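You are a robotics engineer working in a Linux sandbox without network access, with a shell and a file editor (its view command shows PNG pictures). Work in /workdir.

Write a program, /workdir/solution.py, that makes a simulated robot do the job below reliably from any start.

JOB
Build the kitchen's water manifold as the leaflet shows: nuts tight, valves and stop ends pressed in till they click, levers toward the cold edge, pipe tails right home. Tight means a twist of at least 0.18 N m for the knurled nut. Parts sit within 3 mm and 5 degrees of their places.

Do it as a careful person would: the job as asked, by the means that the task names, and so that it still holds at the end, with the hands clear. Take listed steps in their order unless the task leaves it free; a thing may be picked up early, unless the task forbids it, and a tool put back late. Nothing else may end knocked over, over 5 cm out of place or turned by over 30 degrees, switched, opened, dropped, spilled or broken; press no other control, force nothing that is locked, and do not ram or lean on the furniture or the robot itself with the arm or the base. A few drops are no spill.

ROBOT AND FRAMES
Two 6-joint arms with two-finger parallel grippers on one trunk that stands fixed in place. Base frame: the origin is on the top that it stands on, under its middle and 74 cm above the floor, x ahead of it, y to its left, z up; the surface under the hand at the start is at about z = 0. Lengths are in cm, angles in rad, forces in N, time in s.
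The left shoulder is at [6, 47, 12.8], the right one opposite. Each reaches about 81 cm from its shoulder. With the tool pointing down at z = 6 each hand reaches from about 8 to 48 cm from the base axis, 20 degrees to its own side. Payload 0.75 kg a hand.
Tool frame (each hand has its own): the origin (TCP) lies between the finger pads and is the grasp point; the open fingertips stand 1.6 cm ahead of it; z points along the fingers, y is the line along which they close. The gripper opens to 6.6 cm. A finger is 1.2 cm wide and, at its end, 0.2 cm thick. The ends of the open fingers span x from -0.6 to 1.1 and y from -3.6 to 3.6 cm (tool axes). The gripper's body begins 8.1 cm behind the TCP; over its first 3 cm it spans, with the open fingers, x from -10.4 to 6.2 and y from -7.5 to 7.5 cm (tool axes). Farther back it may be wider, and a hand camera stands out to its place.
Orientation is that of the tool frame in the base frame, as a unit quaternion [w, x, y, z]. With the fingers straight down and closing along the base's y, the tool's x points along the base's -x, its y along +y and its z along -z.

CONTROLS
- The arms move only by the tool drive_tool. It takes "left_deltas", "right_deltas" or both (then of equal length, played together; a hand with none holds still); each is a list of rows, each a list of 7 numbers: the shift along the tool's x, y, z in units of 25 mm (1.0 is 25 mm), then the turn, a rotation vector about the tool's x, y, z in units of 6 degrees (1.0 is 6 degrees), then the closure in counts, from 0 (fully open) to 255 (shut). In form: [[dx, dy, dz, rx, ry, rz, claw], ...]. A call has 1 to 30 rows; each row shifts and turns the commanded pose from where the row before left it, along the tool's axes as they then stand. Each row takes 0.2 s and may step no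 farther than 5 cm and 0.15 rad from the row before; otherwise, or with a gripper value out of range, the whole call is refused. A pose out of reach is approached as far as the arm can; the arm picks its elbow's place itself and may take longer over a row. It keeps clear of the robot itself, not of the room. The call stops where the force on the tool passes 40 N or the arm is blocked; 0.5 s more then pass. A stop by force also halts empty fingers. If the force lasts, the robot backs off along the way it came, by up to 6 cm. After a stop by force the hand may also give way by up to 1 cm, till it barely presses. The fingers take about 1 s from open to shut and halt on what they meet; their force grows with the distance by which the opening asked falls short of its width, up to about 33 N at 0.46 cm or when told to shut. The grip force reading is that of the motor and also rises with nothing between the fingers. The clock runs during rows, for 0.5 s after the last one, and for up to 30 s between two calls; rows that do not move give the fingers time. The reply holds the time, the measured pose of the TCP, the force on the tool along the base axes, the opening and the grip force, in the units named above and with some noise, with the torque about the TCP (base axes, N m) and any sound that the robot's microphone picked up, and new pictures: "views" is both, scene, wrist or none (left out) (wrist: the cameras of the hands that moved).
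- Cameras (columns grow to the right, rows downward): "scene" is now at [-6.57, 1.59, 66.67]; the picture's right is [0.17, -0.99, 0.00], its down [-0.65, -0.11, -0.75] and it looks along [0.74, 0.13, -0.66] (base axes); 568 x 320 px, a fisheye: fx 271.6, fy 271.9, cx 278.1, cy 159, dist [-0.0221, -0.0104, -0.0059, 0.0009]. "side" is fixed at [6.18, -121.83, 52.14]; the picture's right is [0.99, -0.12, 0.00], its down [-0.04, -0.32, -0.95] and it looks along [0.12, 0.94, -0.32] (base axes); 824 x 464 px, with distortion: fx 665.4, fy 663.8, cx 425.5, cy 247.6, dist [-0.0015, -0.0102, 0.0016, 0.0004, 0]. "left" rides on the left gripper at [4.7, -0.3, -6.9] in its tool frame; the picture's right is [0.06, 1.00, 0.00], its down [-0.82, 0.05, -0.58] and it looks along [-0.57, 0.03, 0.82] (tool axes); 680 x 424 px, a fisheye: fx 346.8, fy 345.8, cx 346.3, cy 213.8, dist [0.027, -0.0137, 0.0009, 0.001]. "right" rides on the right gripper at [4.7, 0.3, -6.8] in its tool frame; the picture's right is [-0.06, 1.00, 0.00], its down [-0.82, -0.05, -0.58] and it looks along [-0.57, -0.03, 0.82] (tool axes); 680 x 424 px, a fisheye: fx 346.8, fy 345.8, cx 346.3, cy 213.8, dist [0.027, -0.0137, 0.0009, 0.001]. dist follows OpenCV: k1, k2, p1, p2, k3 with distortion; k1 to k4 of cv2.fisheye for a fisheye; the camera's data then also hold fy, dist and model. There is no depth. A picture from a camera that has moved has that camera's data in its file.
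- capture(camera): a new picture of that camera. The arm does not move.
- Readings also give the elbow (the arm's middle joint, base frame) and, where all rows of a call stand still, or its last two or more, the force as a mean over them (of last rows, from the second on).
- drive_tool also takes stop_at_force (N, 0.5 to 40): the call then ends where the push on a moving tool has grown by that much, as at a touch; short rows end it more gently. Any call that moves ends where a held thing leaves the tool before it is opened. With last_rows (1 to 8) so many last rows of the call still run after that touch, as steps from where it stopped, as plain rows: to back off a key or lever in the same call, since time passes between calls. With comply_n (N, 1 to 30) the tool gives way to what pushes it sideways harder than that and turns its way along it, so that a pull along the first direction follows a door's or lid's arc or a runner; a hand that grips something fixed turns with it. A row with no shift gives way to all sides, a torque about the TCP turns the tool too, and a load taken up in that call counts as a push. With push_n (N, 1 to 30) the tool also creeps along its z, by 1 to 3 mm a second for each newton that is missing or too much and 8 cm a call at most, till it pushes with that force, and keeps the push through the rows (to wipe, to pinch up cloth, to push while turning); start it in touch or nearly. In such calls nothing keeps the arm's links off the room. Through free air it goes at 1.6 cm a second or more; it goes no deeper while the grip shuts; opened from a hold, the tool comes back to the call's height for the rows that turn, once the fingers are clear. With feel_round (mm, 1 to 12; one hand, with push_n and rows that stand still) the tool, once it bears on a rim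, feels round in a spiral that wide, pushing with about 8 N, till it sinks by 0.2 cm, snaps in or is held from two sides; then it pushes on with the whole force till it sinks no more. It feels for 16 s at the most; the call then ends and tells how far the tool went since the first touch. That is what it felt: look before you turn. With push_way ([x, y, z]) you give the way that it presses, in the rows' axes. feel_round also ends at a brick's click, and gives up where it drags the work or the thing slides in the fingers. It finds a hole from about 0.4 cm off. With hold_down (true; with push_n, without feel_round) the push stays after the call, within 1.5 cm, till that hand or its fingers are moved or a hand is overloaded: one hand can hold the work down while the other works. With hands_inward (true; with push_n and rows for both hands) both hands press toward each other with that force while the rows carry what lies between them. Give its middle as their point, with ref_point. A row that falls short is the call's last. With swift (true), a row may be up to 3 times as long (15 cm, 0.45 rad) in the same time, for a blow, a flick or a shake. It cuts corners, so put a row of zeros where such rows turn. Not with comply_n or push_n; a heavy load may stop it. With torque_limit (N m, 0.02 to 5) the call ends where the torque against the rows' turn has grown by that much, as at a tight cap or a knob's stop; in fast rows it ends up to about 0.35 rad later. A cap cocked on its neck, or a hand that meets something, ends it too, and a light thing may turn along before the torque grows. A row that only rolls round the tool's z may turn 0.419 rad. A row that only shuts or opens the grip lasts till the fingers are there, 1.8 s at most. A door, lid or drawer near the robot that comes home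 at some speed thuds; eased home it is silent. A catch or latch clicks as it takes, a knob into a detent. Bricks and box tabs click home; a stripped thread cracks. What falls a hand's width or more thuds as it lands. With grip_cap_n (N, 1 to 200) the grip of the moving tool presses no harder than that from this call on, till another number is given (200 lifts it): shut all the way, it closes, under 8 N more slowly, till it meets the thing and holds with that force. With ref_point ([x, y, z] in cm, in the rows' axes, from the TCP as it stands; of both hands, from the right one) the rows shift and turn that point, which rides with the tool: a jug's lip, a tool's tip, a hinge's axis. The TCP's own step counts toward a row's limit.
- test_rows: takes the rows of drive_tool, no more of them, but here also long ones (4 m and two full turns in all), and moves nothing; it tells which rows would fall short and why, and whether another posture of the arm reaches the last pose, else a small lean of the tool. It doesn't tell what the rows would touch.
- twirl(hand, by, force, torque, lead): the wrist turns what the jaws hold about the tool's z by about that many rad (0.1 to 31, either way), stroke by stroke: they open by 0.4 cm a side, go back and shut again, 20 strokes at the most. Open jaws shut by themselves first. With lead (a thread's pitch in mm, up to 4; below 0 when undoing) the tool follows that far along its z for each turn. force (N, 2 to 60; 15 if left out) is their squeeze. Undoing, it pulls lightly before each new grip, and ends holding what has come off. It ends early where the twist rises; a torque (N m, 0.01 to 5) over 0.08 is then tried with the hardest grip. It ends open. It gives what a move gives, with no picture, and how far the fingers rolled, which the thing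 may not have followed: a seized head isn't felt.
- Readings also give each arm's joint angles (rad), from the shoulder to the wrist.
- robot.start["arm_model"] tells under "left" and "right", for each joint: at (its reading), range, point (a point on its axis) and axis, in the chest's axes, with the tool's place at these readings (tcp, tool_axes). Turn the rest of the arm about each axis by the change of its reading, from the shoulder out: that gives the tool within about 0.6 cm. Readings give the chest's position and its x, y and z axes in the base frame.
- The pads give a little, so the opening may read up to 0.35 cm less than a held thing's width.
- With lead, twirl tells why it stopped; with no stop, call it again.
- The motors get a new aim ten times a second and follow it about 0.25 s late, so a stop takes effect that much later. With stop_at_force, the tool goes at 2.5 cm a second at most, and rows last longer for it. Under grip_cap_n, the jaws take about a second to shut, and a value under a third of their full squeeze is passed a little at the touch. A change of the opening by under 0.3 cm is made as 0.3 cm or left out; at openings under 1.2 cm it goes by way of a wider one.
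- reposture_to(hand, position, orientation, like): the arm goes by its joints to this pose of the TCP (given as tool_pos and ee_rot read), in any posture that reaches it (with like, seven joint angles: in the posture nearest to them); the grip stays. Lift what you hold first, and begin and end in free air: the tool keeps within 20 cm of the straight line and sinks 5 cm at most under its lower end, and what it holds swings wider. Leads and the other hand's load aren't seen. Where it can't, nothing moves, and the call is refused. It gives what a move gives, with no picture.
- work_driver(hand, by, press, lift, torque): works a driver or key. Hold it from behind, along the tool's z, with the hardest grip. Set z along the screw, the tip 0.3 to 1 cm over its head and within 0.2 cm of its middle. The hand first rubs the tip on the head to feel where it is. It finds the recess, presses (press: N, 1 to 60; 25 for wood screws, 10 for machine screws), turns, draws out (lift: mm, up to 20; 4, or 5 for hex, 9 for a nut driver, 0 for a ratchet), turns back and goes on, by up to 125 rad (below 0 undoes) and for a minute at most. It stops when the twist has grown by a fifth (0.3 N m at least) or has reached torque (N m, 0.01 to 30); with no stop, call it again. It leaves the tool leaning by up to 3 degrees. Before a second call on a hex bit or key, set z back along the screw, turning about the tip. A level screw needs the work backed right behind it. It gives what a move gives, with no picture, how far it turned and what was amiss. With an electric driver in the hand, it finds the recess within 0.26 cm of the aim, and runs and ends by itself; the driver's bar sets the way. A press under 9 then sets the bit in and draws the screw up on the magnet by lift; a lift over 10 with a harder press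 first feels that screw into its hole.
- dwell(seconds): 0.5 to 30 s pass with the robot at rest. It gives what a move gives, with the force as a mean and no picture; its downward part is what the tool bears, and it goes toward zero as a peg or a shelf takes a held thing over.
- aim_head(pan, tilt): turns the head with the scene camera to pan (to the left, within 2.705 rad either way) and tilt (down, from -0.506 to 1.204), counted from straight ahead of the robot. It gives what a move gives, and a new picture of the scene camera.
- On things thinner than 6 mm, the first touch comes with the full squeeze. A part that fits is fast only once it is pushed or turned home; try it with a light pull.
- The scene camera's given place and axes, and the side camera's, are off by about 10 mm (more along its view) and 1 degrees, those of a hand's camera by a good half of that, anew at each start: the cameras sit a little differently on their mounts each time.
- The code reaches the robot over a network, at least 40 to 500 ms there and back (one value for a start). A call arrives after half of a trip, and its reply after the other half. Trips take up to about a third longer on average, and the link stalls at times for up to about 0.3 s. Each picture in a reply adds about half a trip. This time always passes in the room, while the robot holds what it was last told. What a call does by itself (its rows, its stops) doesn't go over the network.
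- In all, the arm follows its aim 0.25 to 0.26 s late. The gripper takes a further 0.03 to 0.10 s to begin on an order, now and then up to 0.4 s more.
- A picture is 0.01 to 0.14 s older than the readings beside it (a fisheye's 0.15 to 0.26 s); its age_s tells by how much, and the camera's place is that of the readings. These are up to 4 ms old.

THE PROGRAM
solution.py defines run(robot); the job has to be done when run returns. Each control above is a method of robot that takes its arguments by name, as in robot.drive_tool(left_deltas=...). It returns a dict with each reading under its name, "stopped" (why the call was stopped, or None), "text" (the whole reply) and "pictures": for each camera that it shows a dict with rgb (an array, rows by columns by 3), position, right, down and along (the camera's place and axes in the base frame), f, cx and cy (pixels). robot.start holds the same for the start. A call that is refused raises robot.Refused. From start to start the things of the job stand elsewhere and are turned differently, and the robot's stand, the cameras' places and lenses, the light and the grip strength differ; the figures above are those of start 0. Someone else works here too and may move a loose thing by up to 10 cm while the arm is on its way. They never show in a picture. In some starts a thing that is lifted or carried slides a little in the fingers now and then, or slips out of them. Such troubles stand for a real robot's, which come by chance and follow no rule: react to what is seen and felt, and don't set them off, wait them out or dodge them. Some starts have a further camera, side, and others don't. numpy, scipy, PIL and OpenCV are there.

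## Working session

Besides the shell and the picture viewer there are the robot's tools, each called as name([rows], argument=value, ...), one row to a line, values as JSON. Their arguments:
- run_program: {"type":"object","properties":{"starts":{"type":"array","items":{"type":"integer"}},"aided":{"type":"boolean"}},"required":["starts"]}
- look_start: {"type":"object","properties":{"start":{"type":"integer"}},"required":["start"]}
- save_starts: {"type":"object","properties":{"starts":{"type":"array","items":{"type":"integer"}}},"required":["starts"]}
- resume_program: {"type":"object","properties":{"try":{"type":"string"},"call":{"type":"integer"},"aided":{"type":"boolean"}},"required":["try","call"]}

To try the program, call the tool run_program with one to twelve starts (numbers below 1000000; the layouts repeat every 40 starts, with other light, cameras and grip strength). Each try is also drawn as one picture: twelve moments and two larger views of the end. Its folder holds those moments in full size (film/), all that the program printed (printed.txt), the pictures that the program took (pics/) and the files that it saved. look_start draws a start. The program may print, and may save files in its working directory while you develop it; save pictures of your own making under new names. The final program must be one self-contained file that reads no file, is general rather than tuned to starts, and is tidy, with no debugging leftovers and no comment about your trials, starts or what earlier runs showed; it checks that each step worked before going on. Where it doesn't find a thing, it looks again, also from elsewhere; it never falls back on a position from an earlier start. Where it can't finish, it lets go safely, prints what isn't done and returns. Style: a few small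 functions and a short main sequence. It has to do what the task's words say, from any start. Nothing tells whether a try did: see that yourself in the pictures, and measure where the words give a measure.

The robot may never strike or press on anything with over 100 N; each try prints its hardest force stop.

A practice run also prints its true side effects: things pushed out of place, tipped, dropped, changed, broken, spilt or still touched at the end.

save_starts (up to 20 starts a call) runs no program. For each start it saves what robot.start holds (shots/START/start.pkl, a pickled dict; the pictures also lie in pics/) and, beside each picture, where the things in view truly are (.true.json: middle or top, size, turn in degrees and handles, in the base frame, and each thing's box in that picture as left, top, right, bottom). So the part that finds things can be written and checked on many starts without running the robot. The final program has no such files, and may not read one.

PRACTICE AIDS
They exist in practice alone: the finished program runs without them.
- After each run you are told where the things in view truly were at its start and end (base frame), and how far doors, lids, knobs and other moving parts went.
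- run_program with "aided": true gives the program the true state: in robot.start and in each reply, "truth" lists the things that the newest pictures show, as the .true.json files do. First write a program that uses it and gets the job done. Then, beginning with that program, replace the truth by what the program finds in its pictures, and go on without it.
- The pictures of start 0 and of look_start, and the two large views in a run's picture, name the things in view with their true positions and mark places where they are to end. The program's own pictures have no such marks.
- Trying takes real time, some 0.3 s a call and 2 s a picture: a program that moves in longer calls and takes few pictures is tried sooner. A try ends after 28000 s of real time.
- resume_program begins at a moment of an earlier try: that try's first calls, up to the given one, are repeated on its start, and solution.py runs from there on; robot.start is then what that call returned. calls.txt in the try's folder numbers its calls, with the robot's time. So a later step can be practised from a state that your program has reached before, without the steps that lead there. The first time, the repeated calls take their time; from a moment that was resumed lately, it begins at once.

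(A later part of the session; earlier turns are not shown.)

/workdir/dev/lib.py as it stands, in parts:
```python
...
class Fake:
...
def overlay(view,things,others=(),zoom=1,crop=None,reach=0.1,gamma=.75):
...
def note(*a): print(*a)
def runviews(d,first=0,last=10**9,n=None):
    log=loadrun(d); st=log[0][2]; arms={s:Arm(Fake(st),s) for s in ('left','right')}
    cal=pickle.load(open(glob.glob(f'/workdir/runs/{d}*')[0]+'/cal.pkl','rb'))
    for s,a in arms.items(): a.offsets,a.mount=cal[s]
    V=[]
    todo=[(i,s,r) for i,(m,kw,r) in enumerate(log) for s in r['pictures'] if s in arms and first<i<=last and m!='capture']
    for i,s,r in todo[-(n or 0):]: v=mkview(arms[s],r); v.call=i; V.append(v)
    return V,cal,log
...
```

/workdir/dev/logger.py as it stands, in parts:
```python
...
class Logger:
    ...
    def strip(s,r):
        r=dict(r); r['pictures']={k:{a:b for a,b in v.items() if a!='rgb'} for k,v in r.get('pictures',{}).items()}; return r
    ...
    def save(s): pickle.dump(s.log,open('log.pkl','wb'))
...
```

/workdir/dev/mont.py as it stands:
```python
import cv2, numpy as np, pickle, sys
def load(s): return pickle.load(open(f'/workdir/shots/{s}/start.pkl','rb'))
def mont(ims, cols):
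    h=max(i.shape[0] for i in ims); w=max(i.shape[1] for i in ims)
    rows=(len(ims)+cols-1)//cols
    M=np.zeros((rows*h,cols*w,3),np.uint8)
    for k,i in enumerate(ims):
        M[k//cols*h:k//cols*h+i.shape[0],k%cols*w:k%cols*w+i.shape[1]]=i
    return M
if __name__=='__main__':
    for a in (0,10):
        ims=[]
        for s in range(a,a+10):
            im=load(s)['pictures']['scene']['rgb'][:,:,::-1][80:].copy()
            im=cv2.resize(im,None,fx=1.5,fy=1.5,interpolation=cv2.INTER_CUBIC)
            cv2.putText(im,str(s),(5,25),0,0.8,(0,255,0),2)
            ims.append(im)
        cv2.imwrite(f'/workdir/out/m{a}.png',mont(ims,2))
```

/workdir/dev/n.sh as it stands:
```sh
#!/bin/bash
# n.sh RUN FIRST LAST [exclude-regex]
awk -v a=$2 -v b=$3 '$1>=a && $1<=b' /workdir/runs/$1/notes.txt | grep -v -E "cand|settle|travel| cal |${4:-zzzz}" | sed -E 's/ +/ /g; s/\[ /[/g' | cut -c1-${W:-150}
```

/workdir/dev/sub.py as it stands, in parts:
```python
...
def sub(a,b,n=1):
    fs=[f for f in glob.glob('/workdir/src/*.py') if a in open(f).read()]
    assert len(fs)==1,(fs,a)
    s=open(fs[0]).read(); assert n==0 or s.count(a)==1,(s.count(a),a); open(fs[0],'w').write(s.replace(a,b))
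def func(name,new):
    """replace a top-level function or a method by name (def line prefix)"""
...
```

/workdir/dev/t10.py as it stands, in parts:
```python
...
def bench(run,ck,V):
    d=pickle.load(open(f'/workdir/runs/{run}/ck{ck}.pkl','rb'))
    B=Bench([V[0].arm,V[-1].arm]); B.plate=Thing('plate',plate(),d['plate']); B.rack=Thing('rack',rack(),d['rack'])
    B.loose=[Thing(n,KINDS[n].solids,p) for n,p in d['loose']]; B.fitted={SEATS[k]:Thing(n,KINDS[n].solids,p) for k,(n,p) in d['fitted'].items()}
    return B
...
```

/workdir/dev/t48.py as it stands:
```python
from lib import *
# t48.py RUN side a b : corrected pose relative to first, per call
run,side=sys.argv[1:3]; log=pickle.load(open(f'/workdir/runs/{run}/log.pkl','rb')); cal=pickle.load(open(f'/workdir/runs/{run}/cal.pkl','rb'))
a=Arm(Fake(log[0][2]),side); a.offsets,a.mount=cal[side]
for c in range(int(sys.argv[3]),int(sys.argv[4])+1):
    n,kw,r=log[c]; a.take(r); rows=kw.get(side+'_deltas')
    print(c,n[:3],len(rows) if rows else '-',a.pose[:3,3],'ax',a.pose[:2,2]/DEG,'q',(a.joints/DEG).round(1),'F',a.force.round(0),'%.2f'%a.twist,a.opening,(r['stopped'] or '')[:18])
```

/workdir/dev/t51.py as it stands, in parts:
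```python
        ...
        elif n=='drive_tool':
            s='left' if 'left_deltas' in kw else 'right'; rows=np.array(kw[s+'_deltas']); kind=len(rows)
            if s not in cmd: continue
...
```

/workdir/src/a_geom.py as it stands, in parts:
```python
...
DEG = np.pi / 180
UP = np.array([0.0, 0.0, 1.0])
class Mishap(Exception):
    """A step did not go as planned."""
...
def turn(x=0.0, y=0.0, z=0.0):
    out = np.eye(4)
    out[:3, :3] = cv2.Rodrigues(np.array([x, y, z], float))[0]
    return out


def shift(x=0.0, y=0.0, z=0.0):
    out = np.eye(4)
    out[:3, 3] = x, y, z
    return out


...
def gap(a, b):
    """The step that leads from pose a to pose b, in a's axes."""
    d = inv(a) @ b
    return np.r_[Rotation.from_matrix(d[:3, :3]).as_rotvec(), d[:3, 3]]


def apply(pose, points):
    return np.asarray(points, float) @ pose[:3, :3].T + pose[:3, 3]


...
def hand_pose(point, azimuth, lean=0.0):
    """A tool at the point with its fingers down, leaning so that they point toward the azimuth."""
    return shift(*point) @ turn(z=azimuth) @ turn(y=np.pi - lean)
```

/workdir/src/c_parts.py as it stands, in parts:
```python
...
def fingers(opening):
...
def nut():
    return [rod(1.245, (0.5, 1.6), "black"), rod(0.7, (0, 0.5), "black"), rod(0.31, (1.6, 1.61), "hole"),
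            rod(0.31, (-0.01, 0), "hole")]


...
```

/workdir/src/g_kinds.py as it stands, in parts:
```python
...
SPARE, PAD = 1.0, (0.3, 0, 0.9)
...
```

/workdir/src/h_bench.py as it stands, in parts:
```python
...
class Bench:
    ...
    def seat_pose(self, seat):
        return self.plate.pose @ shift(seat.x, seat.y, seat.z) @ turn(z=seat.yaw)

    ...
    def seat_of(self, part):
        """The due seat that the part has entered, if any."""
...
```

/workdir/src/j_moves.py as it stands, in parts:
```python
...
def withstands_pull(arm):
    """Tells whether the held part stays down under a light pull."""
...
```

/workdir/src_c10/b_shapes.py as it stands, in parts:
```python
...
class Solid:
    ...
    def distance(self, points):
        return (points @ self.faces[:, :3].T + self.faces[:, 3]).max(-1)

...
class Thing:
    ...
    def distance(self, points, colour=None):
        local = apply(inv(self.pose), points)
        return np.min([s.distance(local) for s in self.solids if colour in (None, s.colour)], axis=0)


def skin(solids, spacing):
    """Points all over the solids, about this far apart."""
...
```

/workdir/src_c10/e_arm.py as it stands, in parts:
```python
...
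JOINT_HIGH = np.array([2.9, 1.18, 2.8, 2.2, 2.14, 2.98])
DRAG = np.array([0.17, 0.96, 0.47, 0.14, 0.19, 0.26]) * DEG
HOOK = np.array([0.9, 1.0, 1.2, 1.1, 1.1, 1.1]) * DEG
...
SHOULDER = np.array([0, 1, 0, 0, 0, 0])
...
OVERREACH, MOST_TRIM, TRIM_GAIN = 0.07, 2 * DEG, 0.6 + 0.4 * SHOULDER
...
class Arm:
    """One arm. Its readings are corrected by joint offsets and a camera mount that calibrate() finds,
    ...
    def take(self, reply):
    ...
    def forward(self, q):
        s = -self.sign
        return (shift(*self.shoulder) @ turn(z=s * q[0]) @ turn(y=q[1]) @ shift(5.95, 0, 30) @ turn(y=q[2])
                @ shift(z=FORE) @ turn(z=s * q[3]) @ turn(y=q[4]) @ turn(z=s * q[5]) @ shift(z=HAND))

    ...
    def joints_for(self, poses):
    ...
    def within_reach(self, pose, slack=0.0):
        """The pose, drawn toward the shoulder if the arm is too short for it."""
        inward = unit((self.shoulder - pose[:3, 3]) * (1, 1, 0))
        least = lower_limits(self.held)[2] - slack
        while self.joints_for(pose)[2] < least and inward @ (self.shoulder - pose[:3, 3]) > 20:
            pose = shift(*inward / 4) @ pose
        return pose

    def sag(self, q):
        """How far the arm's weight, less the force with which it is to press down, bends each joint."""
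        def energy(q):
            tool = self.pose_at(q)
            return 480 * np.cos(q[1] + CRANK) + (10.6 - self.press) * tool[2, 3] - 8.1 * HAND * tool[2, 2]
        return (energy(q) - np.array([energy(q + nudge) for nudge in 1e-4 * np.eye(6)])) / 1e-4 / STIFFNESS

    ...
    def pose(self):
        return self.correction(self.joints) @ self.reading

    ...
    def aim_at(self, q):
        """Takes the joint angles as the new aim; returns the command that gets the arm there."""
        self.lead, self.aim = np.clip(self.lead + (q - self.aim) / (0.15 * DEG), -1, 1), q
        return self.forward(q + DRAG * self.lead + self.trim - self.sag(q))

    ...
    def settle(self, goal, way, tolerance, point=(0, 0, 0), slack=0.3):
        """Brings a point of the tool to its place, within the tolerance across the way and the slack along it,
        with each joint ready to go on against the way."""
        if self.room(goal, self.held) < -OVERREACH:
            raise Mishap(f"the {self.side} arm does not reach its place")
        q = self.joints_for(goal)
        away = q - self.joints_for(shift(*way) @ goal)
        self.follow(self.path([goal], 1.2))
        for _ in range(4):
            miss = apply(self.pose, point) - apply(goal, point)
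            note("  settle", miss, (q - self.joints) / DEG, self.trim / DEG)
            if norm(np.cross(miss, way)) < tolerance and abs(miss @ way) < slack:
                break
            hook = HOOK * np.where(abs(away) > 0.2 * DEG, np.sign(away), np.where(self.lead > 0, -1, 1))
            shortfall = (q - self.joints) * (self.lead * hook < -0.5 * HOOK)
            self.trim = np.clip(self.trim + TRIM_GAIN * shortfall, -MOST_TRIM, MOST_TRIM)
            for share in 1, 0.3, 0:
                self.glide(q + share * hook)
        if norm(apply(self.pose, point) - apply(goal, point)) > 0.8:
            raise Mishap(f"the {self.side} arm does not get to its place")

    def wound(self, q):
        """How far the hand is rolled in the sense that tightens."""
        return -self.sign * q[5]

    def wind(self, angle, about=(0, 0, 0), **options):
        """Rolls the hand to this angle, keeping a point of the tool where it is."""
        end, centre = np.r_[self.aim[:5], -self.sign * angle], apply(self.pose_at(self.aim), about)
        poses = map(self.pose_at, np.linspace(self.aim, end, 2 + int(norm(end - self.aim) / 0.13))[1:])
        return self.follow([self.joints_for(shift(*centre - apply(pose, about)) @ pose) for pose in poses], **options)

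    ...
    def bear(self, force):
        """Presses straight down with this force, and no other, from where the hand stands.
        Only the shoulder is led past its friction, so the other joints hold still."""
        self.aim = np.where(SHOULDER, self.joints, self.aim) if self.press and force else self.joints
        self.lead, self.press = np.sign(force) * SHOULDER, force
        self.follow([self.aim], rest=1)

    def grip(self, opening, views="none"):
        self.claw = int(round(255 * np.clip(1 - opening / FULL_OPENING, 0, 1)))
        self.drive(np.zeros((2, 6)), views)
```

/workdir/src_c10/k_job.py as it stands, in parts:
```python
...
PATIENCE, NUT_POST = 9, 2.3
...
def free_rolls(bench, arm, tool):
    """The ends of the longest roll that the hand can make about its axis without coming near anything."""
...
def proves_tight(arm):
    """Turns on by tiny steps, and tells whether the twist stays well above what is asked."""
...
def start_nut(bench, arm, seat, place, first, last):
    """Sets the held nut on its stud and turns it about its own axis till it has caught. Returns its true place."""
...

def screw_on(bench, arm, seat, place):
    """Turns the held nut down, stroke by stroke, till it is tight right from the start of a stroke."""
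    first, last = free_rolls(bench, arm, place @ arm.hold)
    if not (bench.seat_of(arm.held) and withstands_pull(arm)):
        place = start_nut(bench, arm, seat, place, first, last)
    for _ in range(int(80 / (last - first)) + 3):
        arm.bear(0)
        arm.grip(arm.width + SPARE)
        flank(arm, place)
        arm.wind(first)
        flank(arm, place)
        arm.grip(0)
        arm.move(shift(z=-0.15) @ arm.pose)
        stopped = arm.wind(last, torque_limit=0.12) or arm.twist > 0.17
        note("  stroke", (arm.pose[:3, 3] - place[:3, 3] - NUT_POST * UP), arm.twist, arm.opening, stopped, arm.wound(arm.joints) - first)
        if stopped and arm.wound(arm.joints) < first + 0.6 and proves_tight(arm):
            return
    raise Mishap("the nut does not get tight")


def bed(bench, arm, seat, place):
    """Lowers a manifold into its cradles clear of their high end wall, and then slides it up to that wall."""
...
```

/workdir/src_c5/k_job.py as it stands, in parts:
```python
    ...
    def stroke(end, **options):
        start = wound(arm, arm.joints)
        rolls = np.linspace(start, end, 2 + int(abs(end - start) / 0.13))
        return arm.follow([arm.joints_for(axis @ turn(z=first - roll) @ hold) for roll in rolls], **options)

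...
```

```bash
cd /workdir && cat > dev/t54.py <<'EOF'
import glob,re,sys,numpy as np
np.set_printoptions(precision=2,suppress=True,linewidth=200)
R=[]
for d in sorted(glob.glob('/workdir/runs/'+sys.argv[1]+'*')):
    z=None
    for l in open(d+'/notes.txt'):
        w=l.split()
        if len(w)<3 or not w[0].isdigit(): continue
        A=[np.array(x.split(),float) for x in re.findall(r'\[([-0-9. e]+)\]',l)]
        if w[1]=='plan': z=A[0][2]-4.28 if A and ('valve' in l or 'stop' in l) and 3.5<A[0][2]<5 else None; h=None; side=l.split('lean')[0].split()[-1]
        elif z is None: continue
        elif w[1]=='locate': z+=A[0][5]
        elif w[1]=='lower' and 'snap' not in l: h=A[0][5]
        elif w[1]=='poke' and 'True held' in l and h is not None: R.append((z,h,A[0][2])); z=None
        elif w[1] in('RESULT','MISHAP'): z=None
R=np.array(R); print(len(R),'z',R[:,0].mean().round(2),R[:,0].std().round(2))
for j,n in (1,'stop'),(2,'clicked'):
    for g in 0,.5,1: print(n,g,(R[:,j]+g*R[:,0]).mean().round(2),(R[:,j]+g*R[:,0]).std().round(3),np.percentile(R[:,j]+g*R[:,0],[1,10,50,90,99]))
EOF
python3 dev/t54.py '03[01]'; W=140 dev/n.sh 031_start183 986 1069 "lever|locate|mouth"
```

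```text
134 z -0.07 0.11
stop 0 0.45 0.183 [0.02 0.15 0.48 0.7  0.8 ]
stop 0.5 0.42 0.171 [0.01 0.14 0.45 0.59 0.73]
stop 1 0.38 0.178 [-0.04  0.12  0.43  0.56  0.7 ]
clicked 0 0.05 0.118 [-0.22 -0.08  0.06  0.19  0.35]
clicked 0.5 0.02 0.09 [-0.21 -0.11  0.03  0.12  0.21]
clicked 1 -0.02 0.093 [-0.26 -0.15 -0.01  0.09  0.2 ]
986 RESULT red valve 2.4 4.0 0.74 120 [-0.28 -0.18 -0.57 0.03 -0.15 0.35]
986 checkpoint 11 t=1788 cpu=226
986 plan blue valve 3.81 right lean 42.62 [22. 0. 22.] True
989 spot blue valve 0.87 106 [-0.21 1.17 0.45 -0.07 -0.11 0.02]
993 gripped 2.37 [0.23 0.02 -0.05 -0.04 -0.05 0.08] [0.34 -0. 0.21 -0.07 -0.11 0.17]
996 held 0.73 205 [0.34 1.64 0.5 0.08 -0.04 -0.11]
1000 offered 0.59 111 [-1.26 0.09 0.08 0.03 0.12 -0.1 ]
1002 REFUSED it found no way there; nothing moved
1003 REFUSED it found no way there; nothing moved
1005 REFUSED it found no way there; nothing moved
1008 REFUSED it found no way there; nothing moved
1009 REFUSED it found no way there; nothing moved
1014 gripped 3.24 [0.35 -1.43 0.38 -0.68 0.02 -0.58] [0.19 -1.56 0.31 -0.68 0.08 -0.33]
1015 MISHAP the fingers missed the blue valve
1015 checkpoint 11 t=1846 cpu=228
1022 plan blue valve 3.56 right lean 44.11 [22. 0. 22.] True
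1024 held 0.71 203 [0.82 1.45 0.48 0.01 0.01 -0.24]
1028 offered 0.65 104 [-1.59 0.99 -0.02 0.16 0.18 -0.34]
1033 gripped 2.78 [-0.15 -1.87 0.03 -0.9 0.41 -0.57] [-0.32 -1.69 0.36 -0.72 0.26 -0.27]
1038 plan blue valve 0.3 left lean 5.79 [23.7 4.56 3.94] False
1040 held 0.71 155 [-0.05 -23.63 0.16 -0.69 0.04 0.16]
1040 MISHAP the blue valve has slid in the fingers
1040 checkpoint 11 t=1898 cpu=240
1044 plan blue valve 1.64 left lean 29.34 [23.7 4.56 3.94] False
1046 held 0.66 140 [0.02 -1.13 -0.26 -0.11 0.02 0.13]
1048 held 0.65 142 [-0.05 0.66 -0.28 -0. -0.02 0.07]
1053 lower 0.0 [0.31 -0.21 -0.37 -0. 0.03 1.79] [2.1 -1.8 2.6] 
1054 lower 0.0 [0.39 -0.08 -0.41 -0.04 -0.01 1.46] [2.2 -1.2 3.3] 
1055 lower 0.0 [0.28 -0.1 -0.44 -0.01 0. 1.12] [0.8 -2.2 3.9] 
1056 lower 0.0 [0.28 -0.11 -0.46 0.02 0.01 0.73] [1.8 -2.1 3.6] 
1057 lower 0.0 [0.4 -0.16 -0.35 0. 0.02 0.39] [1.8 -0.6 3.9] 
1058 lower 0.0 [0.4 -0.16 -0.36 0.04 0.03 0.09] [3.1 -0.5 5.7] 
1059 lower 0.0 [0.18 -0.35 -0.44 0.05 0.04 0.07] [5.3 -1.3 11.7] 
1060 lower 8.0 [0.09 -0.46 -0.31 0.07 0.04 0.07] [-2.4 3.9 8.2] 
1061 lower 12.0 [0.34 -0.42 -0.43 0.04 0.12 0.06] [2.5 -1. 14.9] 
1062 held 0.75 123 [-0.11 0.42 0.07 -0.04 0.03 0.11]
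1063 poke 19.0 [0.35 0.16 -0.09] [-0.1 1.8 15.5] False held
1064 poke 22.0 [1. 0.38 -0.51] [5.3 0.2 15.9] False held
1065 poke 25.0 [1.63 0.69 -1.23] [11.1 -2.6 14.1] False held
1069 MISHAP the blue valve is not in its seat
1069 checkpoint 11 t=1950 cpu=249
```

```bash
cd /workdir && export OMP_NUM_THREADS=1; cat dev/t39.py; awk '$1>=1000 && $1<=1033' runs/031_start183/notes.txt | grep -E "settle|gripped" | sed -E 's/ +/ /g; s/\[ /[/g' | cut -c1-140;  timeout 100 python3 dev/t48.py 031_start183 left 1000 1014 | cut -c1-130; grep -c REFUSED runs/031_*/notes.txt; python3 - <<'EOF'
import pickle
log=pickle.load(open('/workdir/runs/031_start183/log.pkl','rb'))
for c in 1002,1012,1013: print(c,log[c][2]['text'][:300].replace('\n',' | '))
EOF
```

```text
from lib import *
# t39.py RUN a b : both hands
run=sys.argv[1]; log=pickle.load(open(f'/workdir/runs/{run}/log.pkl','rb')); cal=pickle.load(open(f'/workdir/runs/{run}/cal.pkl','rb'))
A=[Arm(Fake(log[0][2]),s) for s in ('left','right')]
for a in A: a.offsets,a.mount=cal[a.side]
for c in range(int(sys.argv[2]),int(sys.argv[3])+1):
    n,kw,r=log[c]
    for a in A: a.take(r)
    L,R=A; g=Thing('h',fingers(R.opening)+HAND_BODY,R.pose); P=apply(L.pose,hand_points(round(L.opening,1))); d=g.distance(P)
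    who=kw.get('hand') or [k[:-7] for k in kw if 'deltas' in k][0]
    print(c,n[:4],who[0],len(kw.get(who+'_deltas',[])),'L',L.pose[:3,3].round(1),'R',R.pose[:3,3].round(1),'d %.1f'%d.min(),apply(inv(L.pose),P[d.argmin()]).round(0),apply(inv(R.pose),P[d.argmin()]).round(0),'F %.0f %.0f'%(norm(L.force),norm(R.force)),'q3 %.2f %.2f'%(L.joints[2],R.joints[2]))
1002 settle [-0.05 0.02 -0.2 ] [0.02 -0. -0.34 -0.2 0.16 0.28] [0. 0. 0. 0. 0. 0.]
1005 settle [0.05 -0.09 0.19] [-0.09 -0.06 0.35 0.14 -0.01 0.11] [0. 0. -0.2 -0.12 0. 0.17]
1008 settle [0.1 -0.02 0.13] [0.02 -0. 0.29 0.2 -0.12 -0.52] [-0.06 -0.06 0.01 -0.03 -0.01 0.23]
1011 settle [0.06 -0. 0.07] [0.02 0.11 -0.05 0.03 0.16 -0.18] [-0.04 -0.07 0.18 0.09 -0.08 -0.08]
1014 gripped 3.24 [0.35 -1.43 0.38 -0.68 0.02 -0.58] [0.19 -1.56 0.31 -0.68 0.08 -0.33]
1030 settle [0.05 -0.02 -0.05] [0.08 -0.04 -0.22 -0.28 0.27 0.05] [0. 0. 0. 0. 0. 0.]
1033 gripped 2.78 [-0.15 -1.87 0.03 -0.9 0.41 -0.57] [-0.32 -1.69 0.36 -0.72 0.26 -0.27]
1000 dri 4 [22.82  8.26 29.21] ax [ -6.04 -41.22] q [ 51.7  -9.7 100.6  40.2  59.9  11.4] F [1. 2. 4.] 0.04 5.04 
1001 dri 2 [22.79  8.25 29.16] ax [ -6.26 -41.25] q [ 51.7  -9.7 100.7  40.3  59.8  11.4] F [0. 1. 3.] -0.02 3.55 
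1002 dri 3 [22.7   5.52 27.07] ax [ -6.93 -40.9 ] q [54.5 -5.  99.4 40.6 56.3 11.1] F [-4.  7. -4.] -0.03 3.55 
1003 dri 1 [22.46  5.08 26.04] ax [ -6.54 -40.11] q [ 55.8  -4.2 100.   39.2  54.9  13.2] F [ 1. -1.  6.] 0.02 3.58 
1004 dri 1 [22.67  5.37 26.84] ax [ -6.67 -40.79] q [54.9 -4.8 99.6 40.3 55.7 11.3] F [-1.  0. -5.] -0.04 3.55 
1005 rep - [22.81  5.41 27.46] ax [ -6.73 -41.05] q [54.6 -4.9 98.7 40.3 56.5 11.3] F [-1. -1. -5.] -0.05 3.55 
1006 dri 1 [22.51  5.21 26.01] ax [ -6.84 -40.28] q [ 55.4  -4.3 100.4  40.   54.9  12.4] F [ 1. -2.  8.] -0.02 3.6 
1007 rep - [22.76  5.36 26.88] ax [ -6.79 -40.76] q [54.8 -4.7 99.4 40.1 55.9 11.9] F [-1. -0. -5.] -0.02 3.55 
1008 rep - [22.86  5.48 27.41] ax [ -6.77 -40.93] q [54.5 -5.  98.8 40.2 56.6 11.9] F [-0. -1. -6.] -0.02 3.55 
1009 dri 1 [22.37  5.36 26.05] ax [ -6.79 -40.3 ] q [ 55.3  -4.7 100.7  40.1  55.1  12.4] F [ 2. -0.  7.] 0.05 3.6 
1010 dri 1 [22.8   5.5  26.69] ax [ -6.72 -40.69] q [54.6 -4.8 99.8 40.3 55.8 11.3] F [ 1. -0. -5.] -0.03 3.55 
1011 rep - [22.81  5.5  27.35] ax [ -6.66 -41.05] q [54.5 -5.1 99.1 40.4 56.3 11.6] F [ 1. -1. -6.] -0.03 3.55 
1012 dri 5 [22.84  4.13 26.28] ax [ -6.4  -41.49] q [55.7 -3.  99.1 41.1 53.4 10.4] F [-2. 15.  7.] -0.11 3.54 
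1013 dri 1 [23.14  3.88 26.09] ax [ -5.78 -41.66] q [55.8 -2.7 99.1 41.1 52.4 10.4] F [ 0. 25.  7.] -0.01 3.5 
1014 dri 2 [23.14  3.74 25.89] ax [ -5.6  -41.61] q [56.1 -2.5 99.2 40.7 51.9 10.6] F [ 0. 21.  7.] -0.04 3.24 
runs/031_start165/notes.txt:0
runs/031_start168/notes.txt:0
runs/031_start169/notes.txt:0
runs/031_start175/notes.txt:0
runs/031_start176/notes.txt:0
runs/031_start178/notes.txt:0
runs/031_start179/notes.txt:0
runs/031_start181/notes.txt:0
runs/031_start182/notes.txt:2
runs/031_start183/notes.txt:5
runs/031_start191/notes.txt:0
runs/031_start194/notes.txt:0
1002 time: 1826.6 | left_tool_pos: [22.32, 5.46, 27.44] | left_ee_rot: [0.022, 0.23, 0.885, -0.404] | left_force: [-4.0, 7.1, -4.1] | left_wrist_torque: [0.2, 0.07, -0.16] | left_opening: 3.55 | left_grasp_force: 0.1 | left_joint angles: [0.951, -0.087, 0.0, 1.735, 0.709, 0.983, 0.194] | left_elbow: [7.92, 44.29, 43.21]
1012 time: 1837.7 | left_tool_pos: [22.49, 4.08, 26.64] | left_ee_rot: [0.029, 0.23, 0.883, -0.409] | left_force: [-2.3, 15.1, 7.1] | left_wrist_torque: [-0.17, 0.08, -0.22] | left_opening: 3.54 | left_grasp_force: 0.1 | left_joint angles: [0.972, -0.052, 0.0, 1.73, 0.717, 0.932, 0.182] | left_elbow: [8.5, 43.38, 43.09]
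1013 time: 1838.6 | left_tool_pos: [22.79, 3.83, 26.44] | left_ee_rot: [0.034, 0.227, 0.883, -0.409] | left_force: [0.2, 24.7, 7.4] | left_wrist_torque: [-0.52, 0.31, -0.26] | left_opening: 3.5 | left_grasp_force: 0.1 | left_joint angles: [0.974, -0.047, 0.0, 1.73, 0.717, 0.915, 0.182] | left_elbow: [8.6, 43.2, 42.99] | r
```

```bash
cd /workdir && export OMP_NUM_THREADS=1; cat dev/logger.py | head -60; cat > dev/t55.py <<'EOF'
from t10 import *
run,ck=sys.argv[1],int(sys.argv[2]); cs=list(map(int,sys.argv[3:])); V,cal,log=runviews(run,min(cs)-1,max(cs))
d=pickle.load(open(f'/workdir/runs/{run}/ck{ck}.pkl','rb')); B=bench(run,ck,V); ims=[]
g=[k for k in (0,1) if d['arms'][k]['held'] is not None][0]; a=d['arms'][g]; part=B.loose[a['held']]
G=Arm(Fake(log[0][2]),['left','right'][g]); G.offsets,G.mount=cal[G.side]
for c in cs:
    v=[v for v in V if v.call==c][0]; G.take(log[c][2]); part.pose=G.pose@inv(a['hold'])
    ims.append(overlay(v,[part,Thing('fingers',fingers(G.opening),G.pose)] if v.arm.side!=G.side else [part],[],zoom=2,crop=(600,600)))
    print(c,gap(part.pose,v.tool)/U)
print('giver',gap(np.eye(4),a['hold'])/U, a['hold'])
save(ims,2)
EOF
timeout 100 python3 dev/t55.py 031_start183 1015 996 1000; timeout 100 python3 dev/t39.py 031_start183 1011 1014
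```

```text
import pickle, sys, time, traceback
np.set_printoptions(precision=2, suppress=True, linewidth=200)
class Logger:
    def __init__(s,robot):
        s._r=robot; s.start=robot.start; s.Refused=robot.Refused; s.log=[('start',{},s.strip(robot.start))]; s.truth=robot.start.get('truth'); s.n=0
    def strip(s,r):
        r=dict(r); r['pictures']={k:{a:b for a,b in v.items() if a!='rgb'} for k,v in r.get('pictures',{}).items()}; return r
    def __getattr__(s,n):
        def f(**kw):
            r=getattr(s._r,n)(**kw); s.log.append((n,kw,s.strip(r))); s.truth=r.get('truth',s.truth); s.n+=1; return r
        return f
    def save(s): pickle.dump(s.log,open('log.pkl','wb'))
LOG=[]
def run(robot):
    robot=Logger(robot); LOG.append(robot)
    try: main(robot)
    except Exception: note('CRASH',traceback.format_exc()); print(traceback.format_exc()[-500:])
    finally: robot.save(); print('calls',robot.n,'cpu %.0f'%time.process_time())
def note(*a):
    with open('notes.txt','a') as f: print(LOG[0].n+LOG[0].n0,*[round(float(x),2) if isinstance(x,(float,np.floating)) else x for x in a],file=f)
def checkpoint(B):
    if not B.rack: return
    r=B.arms[0].robot; T=lambda t:(t.name,t.pose)
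    pickle.dump(dict(arms=[{k:getattr(a,k) for k in ('offsets','mount','trim','claw','command','aim','lead','known','hold','width')}|{'held':B.loose.index(a.held) if a.held else None} for a in B.arms],plate=B.plate.pose,rack=B.rack.pose,behind=B.fixtures[1].pose,loose=[T(t) for t in B.loose],fitted={SEATS.index(s):T(t) for s,t in B.fitted.items()}),open('ck%d.pkl'%(r.n+r.n0),'wb'))
    note('checkpoint',len(B.fitted),'t=%.0f'%B.arms[0].robot.log[-1][2]['time'],'cpu=%.0f'%time.process_time()); r.save()
Logger.n0=0
def restore(robot,f):
    d=pickle.load(open('/workdir/runs/'+f,'rb')); arms=[Arm(robot,'left'),Arm(robot,'right')]; robot.n0=int(f.split('ck')[-1][:-4])
    B=Bench(arms); B.plate=Thing('plate',plate(),d['plate']); B.rack=Thing('rack',rack(),d['rack']); B.fixtures.append(Thing('behind',TRAY_AND_LEAFLET,d['behind']))
    B.loose=[Thing(n,KINDS[n].solids,p) for n,p in d['loose']]; B.fitted={SEATS[k]:Thing(n,KINDS[n].solids,p) for k,(n,p) in d['fitted'].items()}
    for a,s in zip(arms,d['arms']): a.__dict__.update(s); a.held=None if s['held'] is None else B.loose[s['held']]
    pickle.dump({a.side:(a.offsets,a.mount) for a in arms}|{'plate':B.plate.pose},open('cal.pkl','wb'))
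    return B
def calibrated(B):
    pickle.dump({a.side:(a.offsets,a.mount) for a in B.arms}|{'plate':B.plate.pose},open('cal.pkl','wb')); note('calibrated')
U=np.array([DEG]*3+[1]*3)
996 [ 117.44   16.36 -120.94    0.89    0.21    6.12]
1000 [ 123.33 -122.78    9.07   -0.32    1.08   10.79]
giver [ 117.44   16.36 -120.94    0.89    0.21    6.12] [[-0.03  0.26 -0.96  0.89]
 [ 0.   -0.96 -0.26  0.21]
 [-1.   -0.01  0.03  6.12]
 [ 0.    0.    0.    1.  ]]
1011 repo l 0 L [22.8  5.5 27.3] R [21.6  4.4 26.5] d 0.1 [-1. -2.  0.] [-1. -1. -2.] F 6 3 q3 1.73 1.45
1012 driv l 5 L [22.8  4.1 26.3] R [22.1  4.1 26.3] d -0.0 [-1. -2. -1.] [-1. -2. -2.] F 17 13 q3 1.73 1.45
1013 driv l 1 L [23.1  3.9 26.1] R [22.4  3.8 26.1] d 0.0 [-1. -2. -1.] [-1. -2. -2.] F 26 17 q3 1.73 1.46
1014 driv l 2 L [23.1  3.7 25.9] R [22.4  3.7 25.9] d -0.0 [-1. -2. -1.] [-1. -2. -2.] F 23 18 q3 1.73 1.46
```

View /workdir/out/a.png

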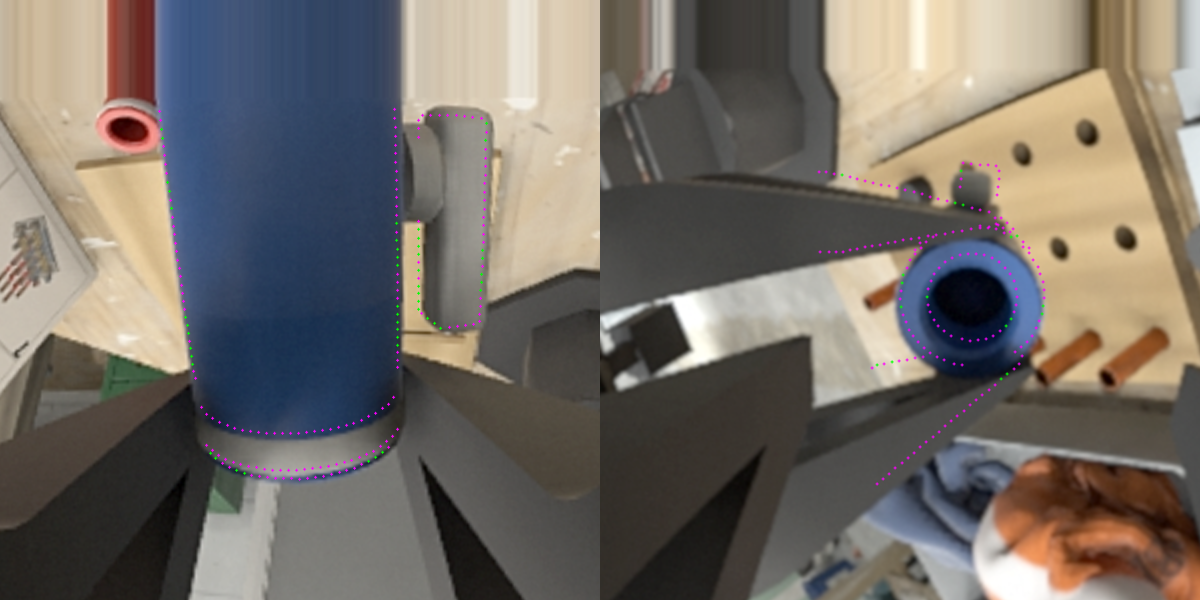

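```bash
cd /workdir && export OMP_NUM_THREADS=1; cat > dev/t56.py <<'EOF'
from lib import *
import re
for d in sorted(glob.glob('/workdir/runs/'+sys.argv[1]+'*')):
    L=[l for l in open(d+'/notes.txt') if l[0].isdigit() and l.split()[1] in('offered','gripped','plan','MISHAP','held')]
    if not any('offered' in l for l in L): continue
    log=pickle.load(open(d+'/log.pkl','rb')); cal=pickle.load(open(d+'/cal.pkl','rb')); A=[Arm(Fake(log[0][2]),s) for s in ('left','right')]
    for a in A: a.offsets,a.mount=cal[a.side]
    for i,l in enumerate(L[:-3]):
        if 'offered' in l and 'gripped' in L[i+1]:
            c=int(L[i+1].split()[0]); name=[x for x in L[:i] if ' plan ' in x][-1].split()[2:5]
            for a in A: a.take(log[c][2])
            T,G=A if 'left_deltas' in log[c][1] else A[::-1]
            dd=Thing('h',fingers(G.opening),G.pose).distance(apply(T.pose,skin(fingers(T.opening),.3))).min()
            print(d[-7:],c,*name,'Gopen',G.opening,'T in G',apply(inv(G.pose),apply(T.pose,PAD)).round(1),'d %.1f'%dd,'F %.0f'%norm(T.force),re.sub(' +',' ',L[i+1].split('gripped')[1].split(']')[0])[:50],'|',re.sub(' +',' ',L[i+3].strip())[4:60])
EOF
timeout 500 python3 dev/t56.py '03[01]'
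```

```text
tart127 728 red valve 3.6 Gopen 3.47 T in G [1.8 0.5 0.4] d 0.4 F 8  2.46 [-0.02 -0.04 -0.01 0.04 0.05 -0.04 | held 0.74 223 [ 0.35 -0.47 -0.06 -0.07 -0.03 -0.12]
tart127 974 blue valve 4.0 Gopen 2.34 T in G [0.8 0.1 0.7] d 0.1 F 18  2.5 [-0.05 0.54 -0.64 0.46 0.09 -0.2  | held 0.85 185 [-0.61 2.19 -0.18 0.45 -0.03 0.44]
tart128 723 red valve 3.35 Gopen 2.35 T in G [ 1.3 -0.1  0.6] d -0.0 F 9  2.35 [-0.17 0.04 0.2 0.19 0. -0.2  | held 0.68 189 [-1.16 2.01 0.1 0.05 -0. 0.49]
tart128 1172 blue valve 4.16 Gopen 2.32 T in G [0.5 0.2 1. ] d -0.0 F 15  2.38 [-2.36 -0.64 0.94 -0.27 0.04 -0.89 |  held 0.79 182 [ 0.28 3.56 -0.36 0.03 0.04 0.29]
tart129 419 clamp 3.95 left Gopen 1.94 T in G [-2.5 -0.1  1.3] d 1.1 F 6  1.98 [-0.14 0.24 0.33 0.04 0.12 0.07 | held 0.7 140 [-0.16 -0.14 -0.24 -0.06 -0.07 0.27]
tart129 980 blue valve 2.86 Gopen 1.37 T in G [ 4.3 -0.1  0.7] d 2.4 F 10  2.51 [-0.01 0. 0.24 0.01 0.12 0.  | held 0.77 212 [ 0.04 0.31 0.79 -0.01 -0.05 0.25]
tart131 926 blue valve 3.85 Gopen 2.33 T in G [ 1.1 -0.3  0.3] d -0.3 F 14  2.52 [ 0.45 -0.88 -0.15 -0.42 -0.18 -0.41 | held 0.65 190 [ 0.62 0.89 0.11 -0.44 0.04 0.41]
tart132 680 blue valve 3.85 Gopen 2.32 T in G [ 1.  -0.   0.6] d -0.1 F 11  2.48 [-0.52 0.29 0.13 0.08 0.37 -0.12 | held 0.8 212 [-0.46 1.73 -0.13 0.01 0.01 0.6 ]
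tart133 828 blue valve 3.55 Gopen 2.35 T in G [ 0.7 -0.2  0.8] d -0.1 F 21  2.5 [ 1.4 -0.54 -1.06 -0.71 -0.7 -0.39 | held 0.62 222 [-0.17 -0.61 -1.03 -0.43 -0.03 0.6 ]
tart134 709 blue valve 3.72 Gopen 2.35 T in G [ 0.7 -0.4  0.5] d -0.3 F 22  2.67 [-0.93 0.53 -0.3 0.53 0.46 -0.3  | held 0.82 190 [ 0.32 -0.14 -1.03 0.3 0.04 0.57]
tart137 1017 blue valve 2.85 Gopen 3.52 T in G [-0.8 -0.7  0.5] d 0.3 F 10  2.46 [ 0.09 -0.07 0.32 -0.06 -0.03 -0.1  |  held 0.8 239 [ 0.53 0.09 -0.12 0.01 -0.04 0.08]
tart140 728 blue valve 2.71 Gopen 1.34 T in G [4.3 0.1 0.5] d 2.4 F 9  2.49 [-0.21 -0.14 -0.16 -0.12 0.21 0.06 | held 0.67 233 [0.49 0.81 0.27 0.07 0.08 0.21]
tart149 183 clamp 2.93 left Gopen 1.91 T in G [ 3.3 -0.   1.6] d 1.6 F 11  1.94 [ 0.07 0.1 -0.23 0.01 0.03 -0.05 | held 0.79 113 [ 0.02 1.48 0.02 -0.11 0.04 0.15]
tart149 763 blue valve 2.89 Gopen 1.37 T in G [4.6 0.  0.7] d 2.7 F 9  2.48 [ 0.18 -0.17 0.04 -0.13 0.06 -0.03 | held 0.67 227 [-0.13 -0.32 -0.19 -0.04 -0.01 0.09]
tart154 777 blue valve 2.73 Gopen 1.34 T in G [4.6 0.2 1. ] d 2.7 F 9  2.51 [ 0.06 -0.17 0.31 -0.04 0.17 -0.07 | held 0.73 221 [ 0.24 -0.32 -0.15 -0.07 0. 0.08]
tart165 916 blue valve 3.17 Gopen 1.35 T in G [ 4.3 -0.   0.9] d 2.4 F 5  2.49 [ 0.08 0.03 -0.06 0.07 0.11 -0.06 | held 0.79 216 [ 0.22 -0.63 -0.47 -0.07 0.06 -0.02]
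tart168 779 red valve 3.82 Gopen 1.36 T in G [ 4.4 -0.1  0.8] d 2.5 F 5  2.52 [ 0.24 0.08 -0.16 0.06 -0.18 0.11 | held 0.77 269 [-1.36 -1.07 -0.06 0.03 0.01 -0.05]
tart168 842 blue valve 8.03 Gopen 2.45 T in G [ 1.1 -0.2  1. ] d 0.0 F 7  2.48 [-0.17 -0.38 -0.12 -0.07 0.02 -0.07 | held 0.75 221 [ 0.15 2.37 -1.04 0.04 -0.04 0.3 ]
tart169 927 blue valve 2.84 Gopen 1.36 T in G [4.2 0.1 0.6] d 2.3 F 13  2.52 [ 0.13 0.24 0.21 0.11 -0.06 -0.02 | held 0.71 192 [-0.28 -0.56 0.05 -0.1 -0.02 0.02]
tart175 338 nut 3.19 left Gopen 2.4 T in G [0.3 0.  1.2] d 0.3 F 4  2.33 [-0.11 -0.13 -0.04 0.06 0.15 -0.09 | held 0.64 65 [-0.01 0.19 -0.11 0.12 -0.02 -0.35]
tart175 1113 blue valve 3.94 Gopen 2.33 T in G [0.9 0.  0.7] d 0.0 F 17  2.54 [-0.45 0.67 -0.2 0.39 0.33 -0.18 |  held 0.83 181 [-0.92 0.78 -0.43 0.26 -0.01 0.59]
tart176 872 blue valve 3.71 Gopen 1.34 T in G [4.5 0.  0.7] d 2.6 F 8  2.5 [-0.06 0.24 -0.05 -0.08 0.08 0.16 | held 0.73 234 [-1.03 -2.4 0.12 -0.13 -0. 0.38]
tart178 886 blue valve 3.02 Gopen 1.33 T in G [4.4 0.1 0.6] d 2.5 F 9  2.51 [ 0.23 -0.14 -0.21 -0.02 0.12 0.06 | held 0.74 278 [ 0.44 -0.29 -1.14 0.07 -0.01 0.12]
tart179 891 blue valve 4.39 Gopen 3.51 T in G [-1.4 -0.7  0.2] d 0.3 F 9  2.46 [ 0.05 -0.01 0.01 0.02 -0.09 0.11 | held 0.68 210 [-0.78 -3.29 0.05 -0.21 0.02 0.22]
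tart181 815 blue valve 3.1 Gopen 1.34 T in G [4.3 0.1 0.7] d 2.5 F 10  2.5 [ 0.11 0.29 0.31 0.17 0.05 -0.06 | held 0.75 205 [ 0.53 -0. -0.28 0.01 0.03 0.1 ]
tart182 488 nut 3.66 left Gopen 2.34 T in G [ 0.8 -0.3  1.1] d 0.1 F 4  2.37 [-0.1 -0.05 -0.16 0.1 0.04 0.07 | held 0.44 70 [ 0. 0.02 0.08 -0.05 -0. -0.45]
tart182 708 nut 4.09 right Gopen 2.16 T in G [ 0.7 -0.2  1.9] d -0.0 F 12  2.55 [-0.27 0.08 -0.05 0.06 0.06 -0.01 | held 0.41 80 [ 0.25 -48.01 0.41 0.14 -0.06 0.18]
tart183 1014 blue valve 3.81 Gopen 2.37 T in G [ 0.8 -0.3  0.2] d -0.0 F 23  3.24 [ 0.35 -1.43 0.38 -0.68 0.02 -0.58 |  plan blue valve 3.56 right lean 44.11 [22. 0. 22.] True
tart183 1033 blue valve 3.56 Gopen 2.33 T in G [ 0.8 -0.6  0.6] d -0.1 F 19  2.78 [-0.15 -1.87 0.03 -0.9 0.41 -0.57 |  held 0.71 155 [ -0.05 -23.63 0.16 -0.69 0.04 0.16]
tart191 899 blue valve 7.52 Gopen 1.36 T in G [ 4.3 -0.1  0.7] d 2.2 F 5  2.46 [ 0.04 -0.29 -0.35 -0.11 -0.06 0.01 | held 0.85 290 [ 0.33 0.05 0.63 0.05 0.02 -0.15]
tart194 97 cold manifold 5.85 Gopen 2.56 T in G [-2.  -0.3  3.2] d 1.3 F 4  2.56 [ 0.39 -0.46 -0. -0.27 -0.03 0.15 | held 0.8 206 [-0.25 4.28 -0.14 0.32 0.05 -0.22]
```

```bash
cd /workdir && cp -r src src_c11 && cat dev/sub.py && cat > dev/e12.py <<'EOF'
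from sub import *
# joint model and hook
sub('DRAG = np.array([0.17, 0.96, 0.47, 0.14, 0.19, 0.26]) * DEG','DRAG = np.array([0.17, 0.96, 0.35, 0.14, 0.19, 0.2]) * DEG')
sub('''    def sag(self, q):
        """How far the arm's weight, less the force with which it is to press down, bends each joint."""''','''    def sag(self, q, press=0.0):
        """How far the arm's weight, less the force with which it presses down, bends each joint."""''')
sub('(10.6 - self.press)','(10.6 - press)')
sub('''        """Takes the joint angles as the new aim; returns the command that gets the arm there."""''','''        """Takes the joint angles as the new aim; returns the command that gets the arm there.
        A joint that gives way to its load drags the more, the greater that load is."""''')
sub('''        return self.forward(q + DRAG * self.lead + self.trim - self.sag(q))''','''        strain = 0.3 * self.sag(q) - 0.27 * DEG * SHOULDER
        return self.forward(q + DRAG * self.lead + strain * (1 + self.lead) + self.trim - self.sag(q, self.press))''')
sub('''        away = q - self.joints_for(shift(*way) @ goal)''','''        away = self.joints_for(self.within_reach(shift(*way) @ goal, 2 * OVERREACH)) - q''')
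sub('''        self.lead, self.press = np.sign(force) * SHOULDER, force''','''        self.lead, self.trim, self.press = np.sign(force) * SHOULDER, np.zeros(6), force''')
EOF
cd dev && python3 e12.py && cd .. && grep -n "away" src/e_arm.py
```

```text
import glob
def sub(a,b,n=1):
    fs=[f for f in glob.glob('/workdir/src/*.py') if a in open(f).read()]
    assert len(fs)==1,(fs,a)
    s=open(fs[0]).read(); assert n==0 or s.count(a)==1,(s.count(a),a); open(fs[0],'w').write(s.replace(a,b))
def func(name,new):
    """replace a top-level function or a method by name (def line prefix)"""
    import re
    hits=[]
    for f in glob.glob('/workdir/src/*.py'):
        s=open(f).read()
        for m in re.finditer(r'^( *)def %s\('%name,s,re.M): hits.append((f,s,m))
    assert len(hits)==1,(name,len(hits))
    f,s,m=hits[0]; ind=len(m.group(1))
    e=re.compile(r'\n+(?= {0,%d}[^ \n])|\n+\Z'%ind).search(s,m.end())
    open(f,'w').write(s[:m.start()]+new.strip('\n')+s[e.start():] if new.strip() else s[:m.start()]+s[e.end():])
187:        away = self.joints_for(self.within_reach(shift(*way) @ goal, 2 * OVERREACH)) - q
194:            hook = HOOK * np.where(abs(away) > 0.2 * DEG, np.sign(away), np.where(self.lead > 0, -1, 1))
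```

```bash
cd /workdir && cat > dev/e12b.py <<'EOF'
from sub import *
sub('away = self.joints_for(self.within_reach(shift(*way) @ goal, 2 * OVERREACH)) - q','away = q - self.joints_for(shift(*-way) @ goal)')
sub('hook = HOOK * np.where(abs(away) > 0.2 * DEG, np.sign(away), np.where(self.lead > 0, -1, 1))',
    'hook = np.maximum(HOOK, abs(away)) * np.where(abs(away) > 0.2 * DEG, np.sign(away), np.where(self.lead > 0, -1, 1))')
sub('''        with each joint ready to go on against the way."""''','''        with each joint ready to go on against the way. While it misses, it backs off along the way and comes again."""''')
# nut
func('flank','''
def flank(arm, post):
    """Brings the open fingers round the nut: low enough to hold it, and clear of the clamp under it."""
    post = post @ turn(z=arm.wound(arm.joints) - arm.wound(arm.joints_for(post))) @ shift(-0.1)
    for _ in range(4):
        miss = (arm.pose - post)[:3, 3]
        note("  flank", miss)
        if norm(miss[:2]) < 0.27 and abs(miss[2]) < 0.22:
            return
        arm.settle(post, UP, 0.15, slack=0.15)
        arm.bear(0)
    if abs(arm.pose - post)[2, 3] > 0.35:
        raise Mishap("the fingers do not come round the nut")


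def drawn_in(arm, post):
    """Slackens the arm that grips the nut. Returns the post, moved to where the fingers have drawn the hand."""
    arm.bear(0)
    if abs(arm.opening + 0.08 - arm.width) > 0.22:
        raise Mishap("the fingers are not on the nut")
    closing = arm.pose[:3, 1]
    return shift(*closing * (closing @ (arm.pose - post)[:3, 3])) @ post
''')
func('screw_on','''
def screw_on(bench, arm, seat, place):
    """Turns the held nut down, stroke by stroke, till it is tight right from the start of a stroke."""
    first, last = free_rolls(bench, arm, place @ arm.hold)
    if not (bench.seat_of(arm.held) and withstands_pull(arm)):
        place = start_nut(bench, arm, seat, place, first, last)
    arm.held.pose, arm.held = shift(z=0.4) @ bench.seat_pose(seat), None
    post = place @ hand_pose((0, 0, NUT_POST), 0)
    for _ in range(int(80 / (last - first)) + 3):
        post = drawn_in(arm, post)
        arm.grip(arm.width + 1.5 * SPARE)
        arm.wind(first)
        flank(arm, post)
        arm.grip(0)
        post = drawn_in(arm, post)
        stopped = arm.wind(last, torque_limit=0.12) or arm.twist > 0.17
        note("  stroke", (arm.pose - post)[:3, 3], (post - place)[:2, 3], arm.twist, arm.opening, stopped, arm.wound(arm.joints) - first)
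        if stopped and arm.wound(arm.joints) < first + 0.6 and proves_tight(arm):
            return
    raise Mishap("the nut does not get tight")
''')
EOF
cd dev && python3 e12b.py; cd ..; grep -h "flank" runs/031_*/notes.txt | head -0; python3 - <<'EOF'
import glob,re,numpy as np
np.set_printoptions(precision=2,suppress=True)
# first flank after the start of a nut, and first flank after each stroke
A=[];B=[]
for d in glob.glob('/workdir/runs/031_*'):
    prev=None
    for l in open(d+'/notes.txt'):
        w=l.split()
        if len(w)>1 and w[1] in('pull','stroke','flank'):
            if w[1]=='flank' and prev in('pull','stroke'): (A if prev=='pull' else B).append(np.array(re.findall(r'\[(.*)\]',l)[0].split(),float))
            prev=w[1]
A,B=np.array(A),np.array(B); print(np.percentile(A[:,2],[0,10,50,90,100]),np.percentile(B[:,2],[0,10,50,90,100]))
EOF
```

```text
[-0.53 -0.22  0.12  0.46  0.58] [-0.53 -0.25 -0.06  0.07  0.22]
```

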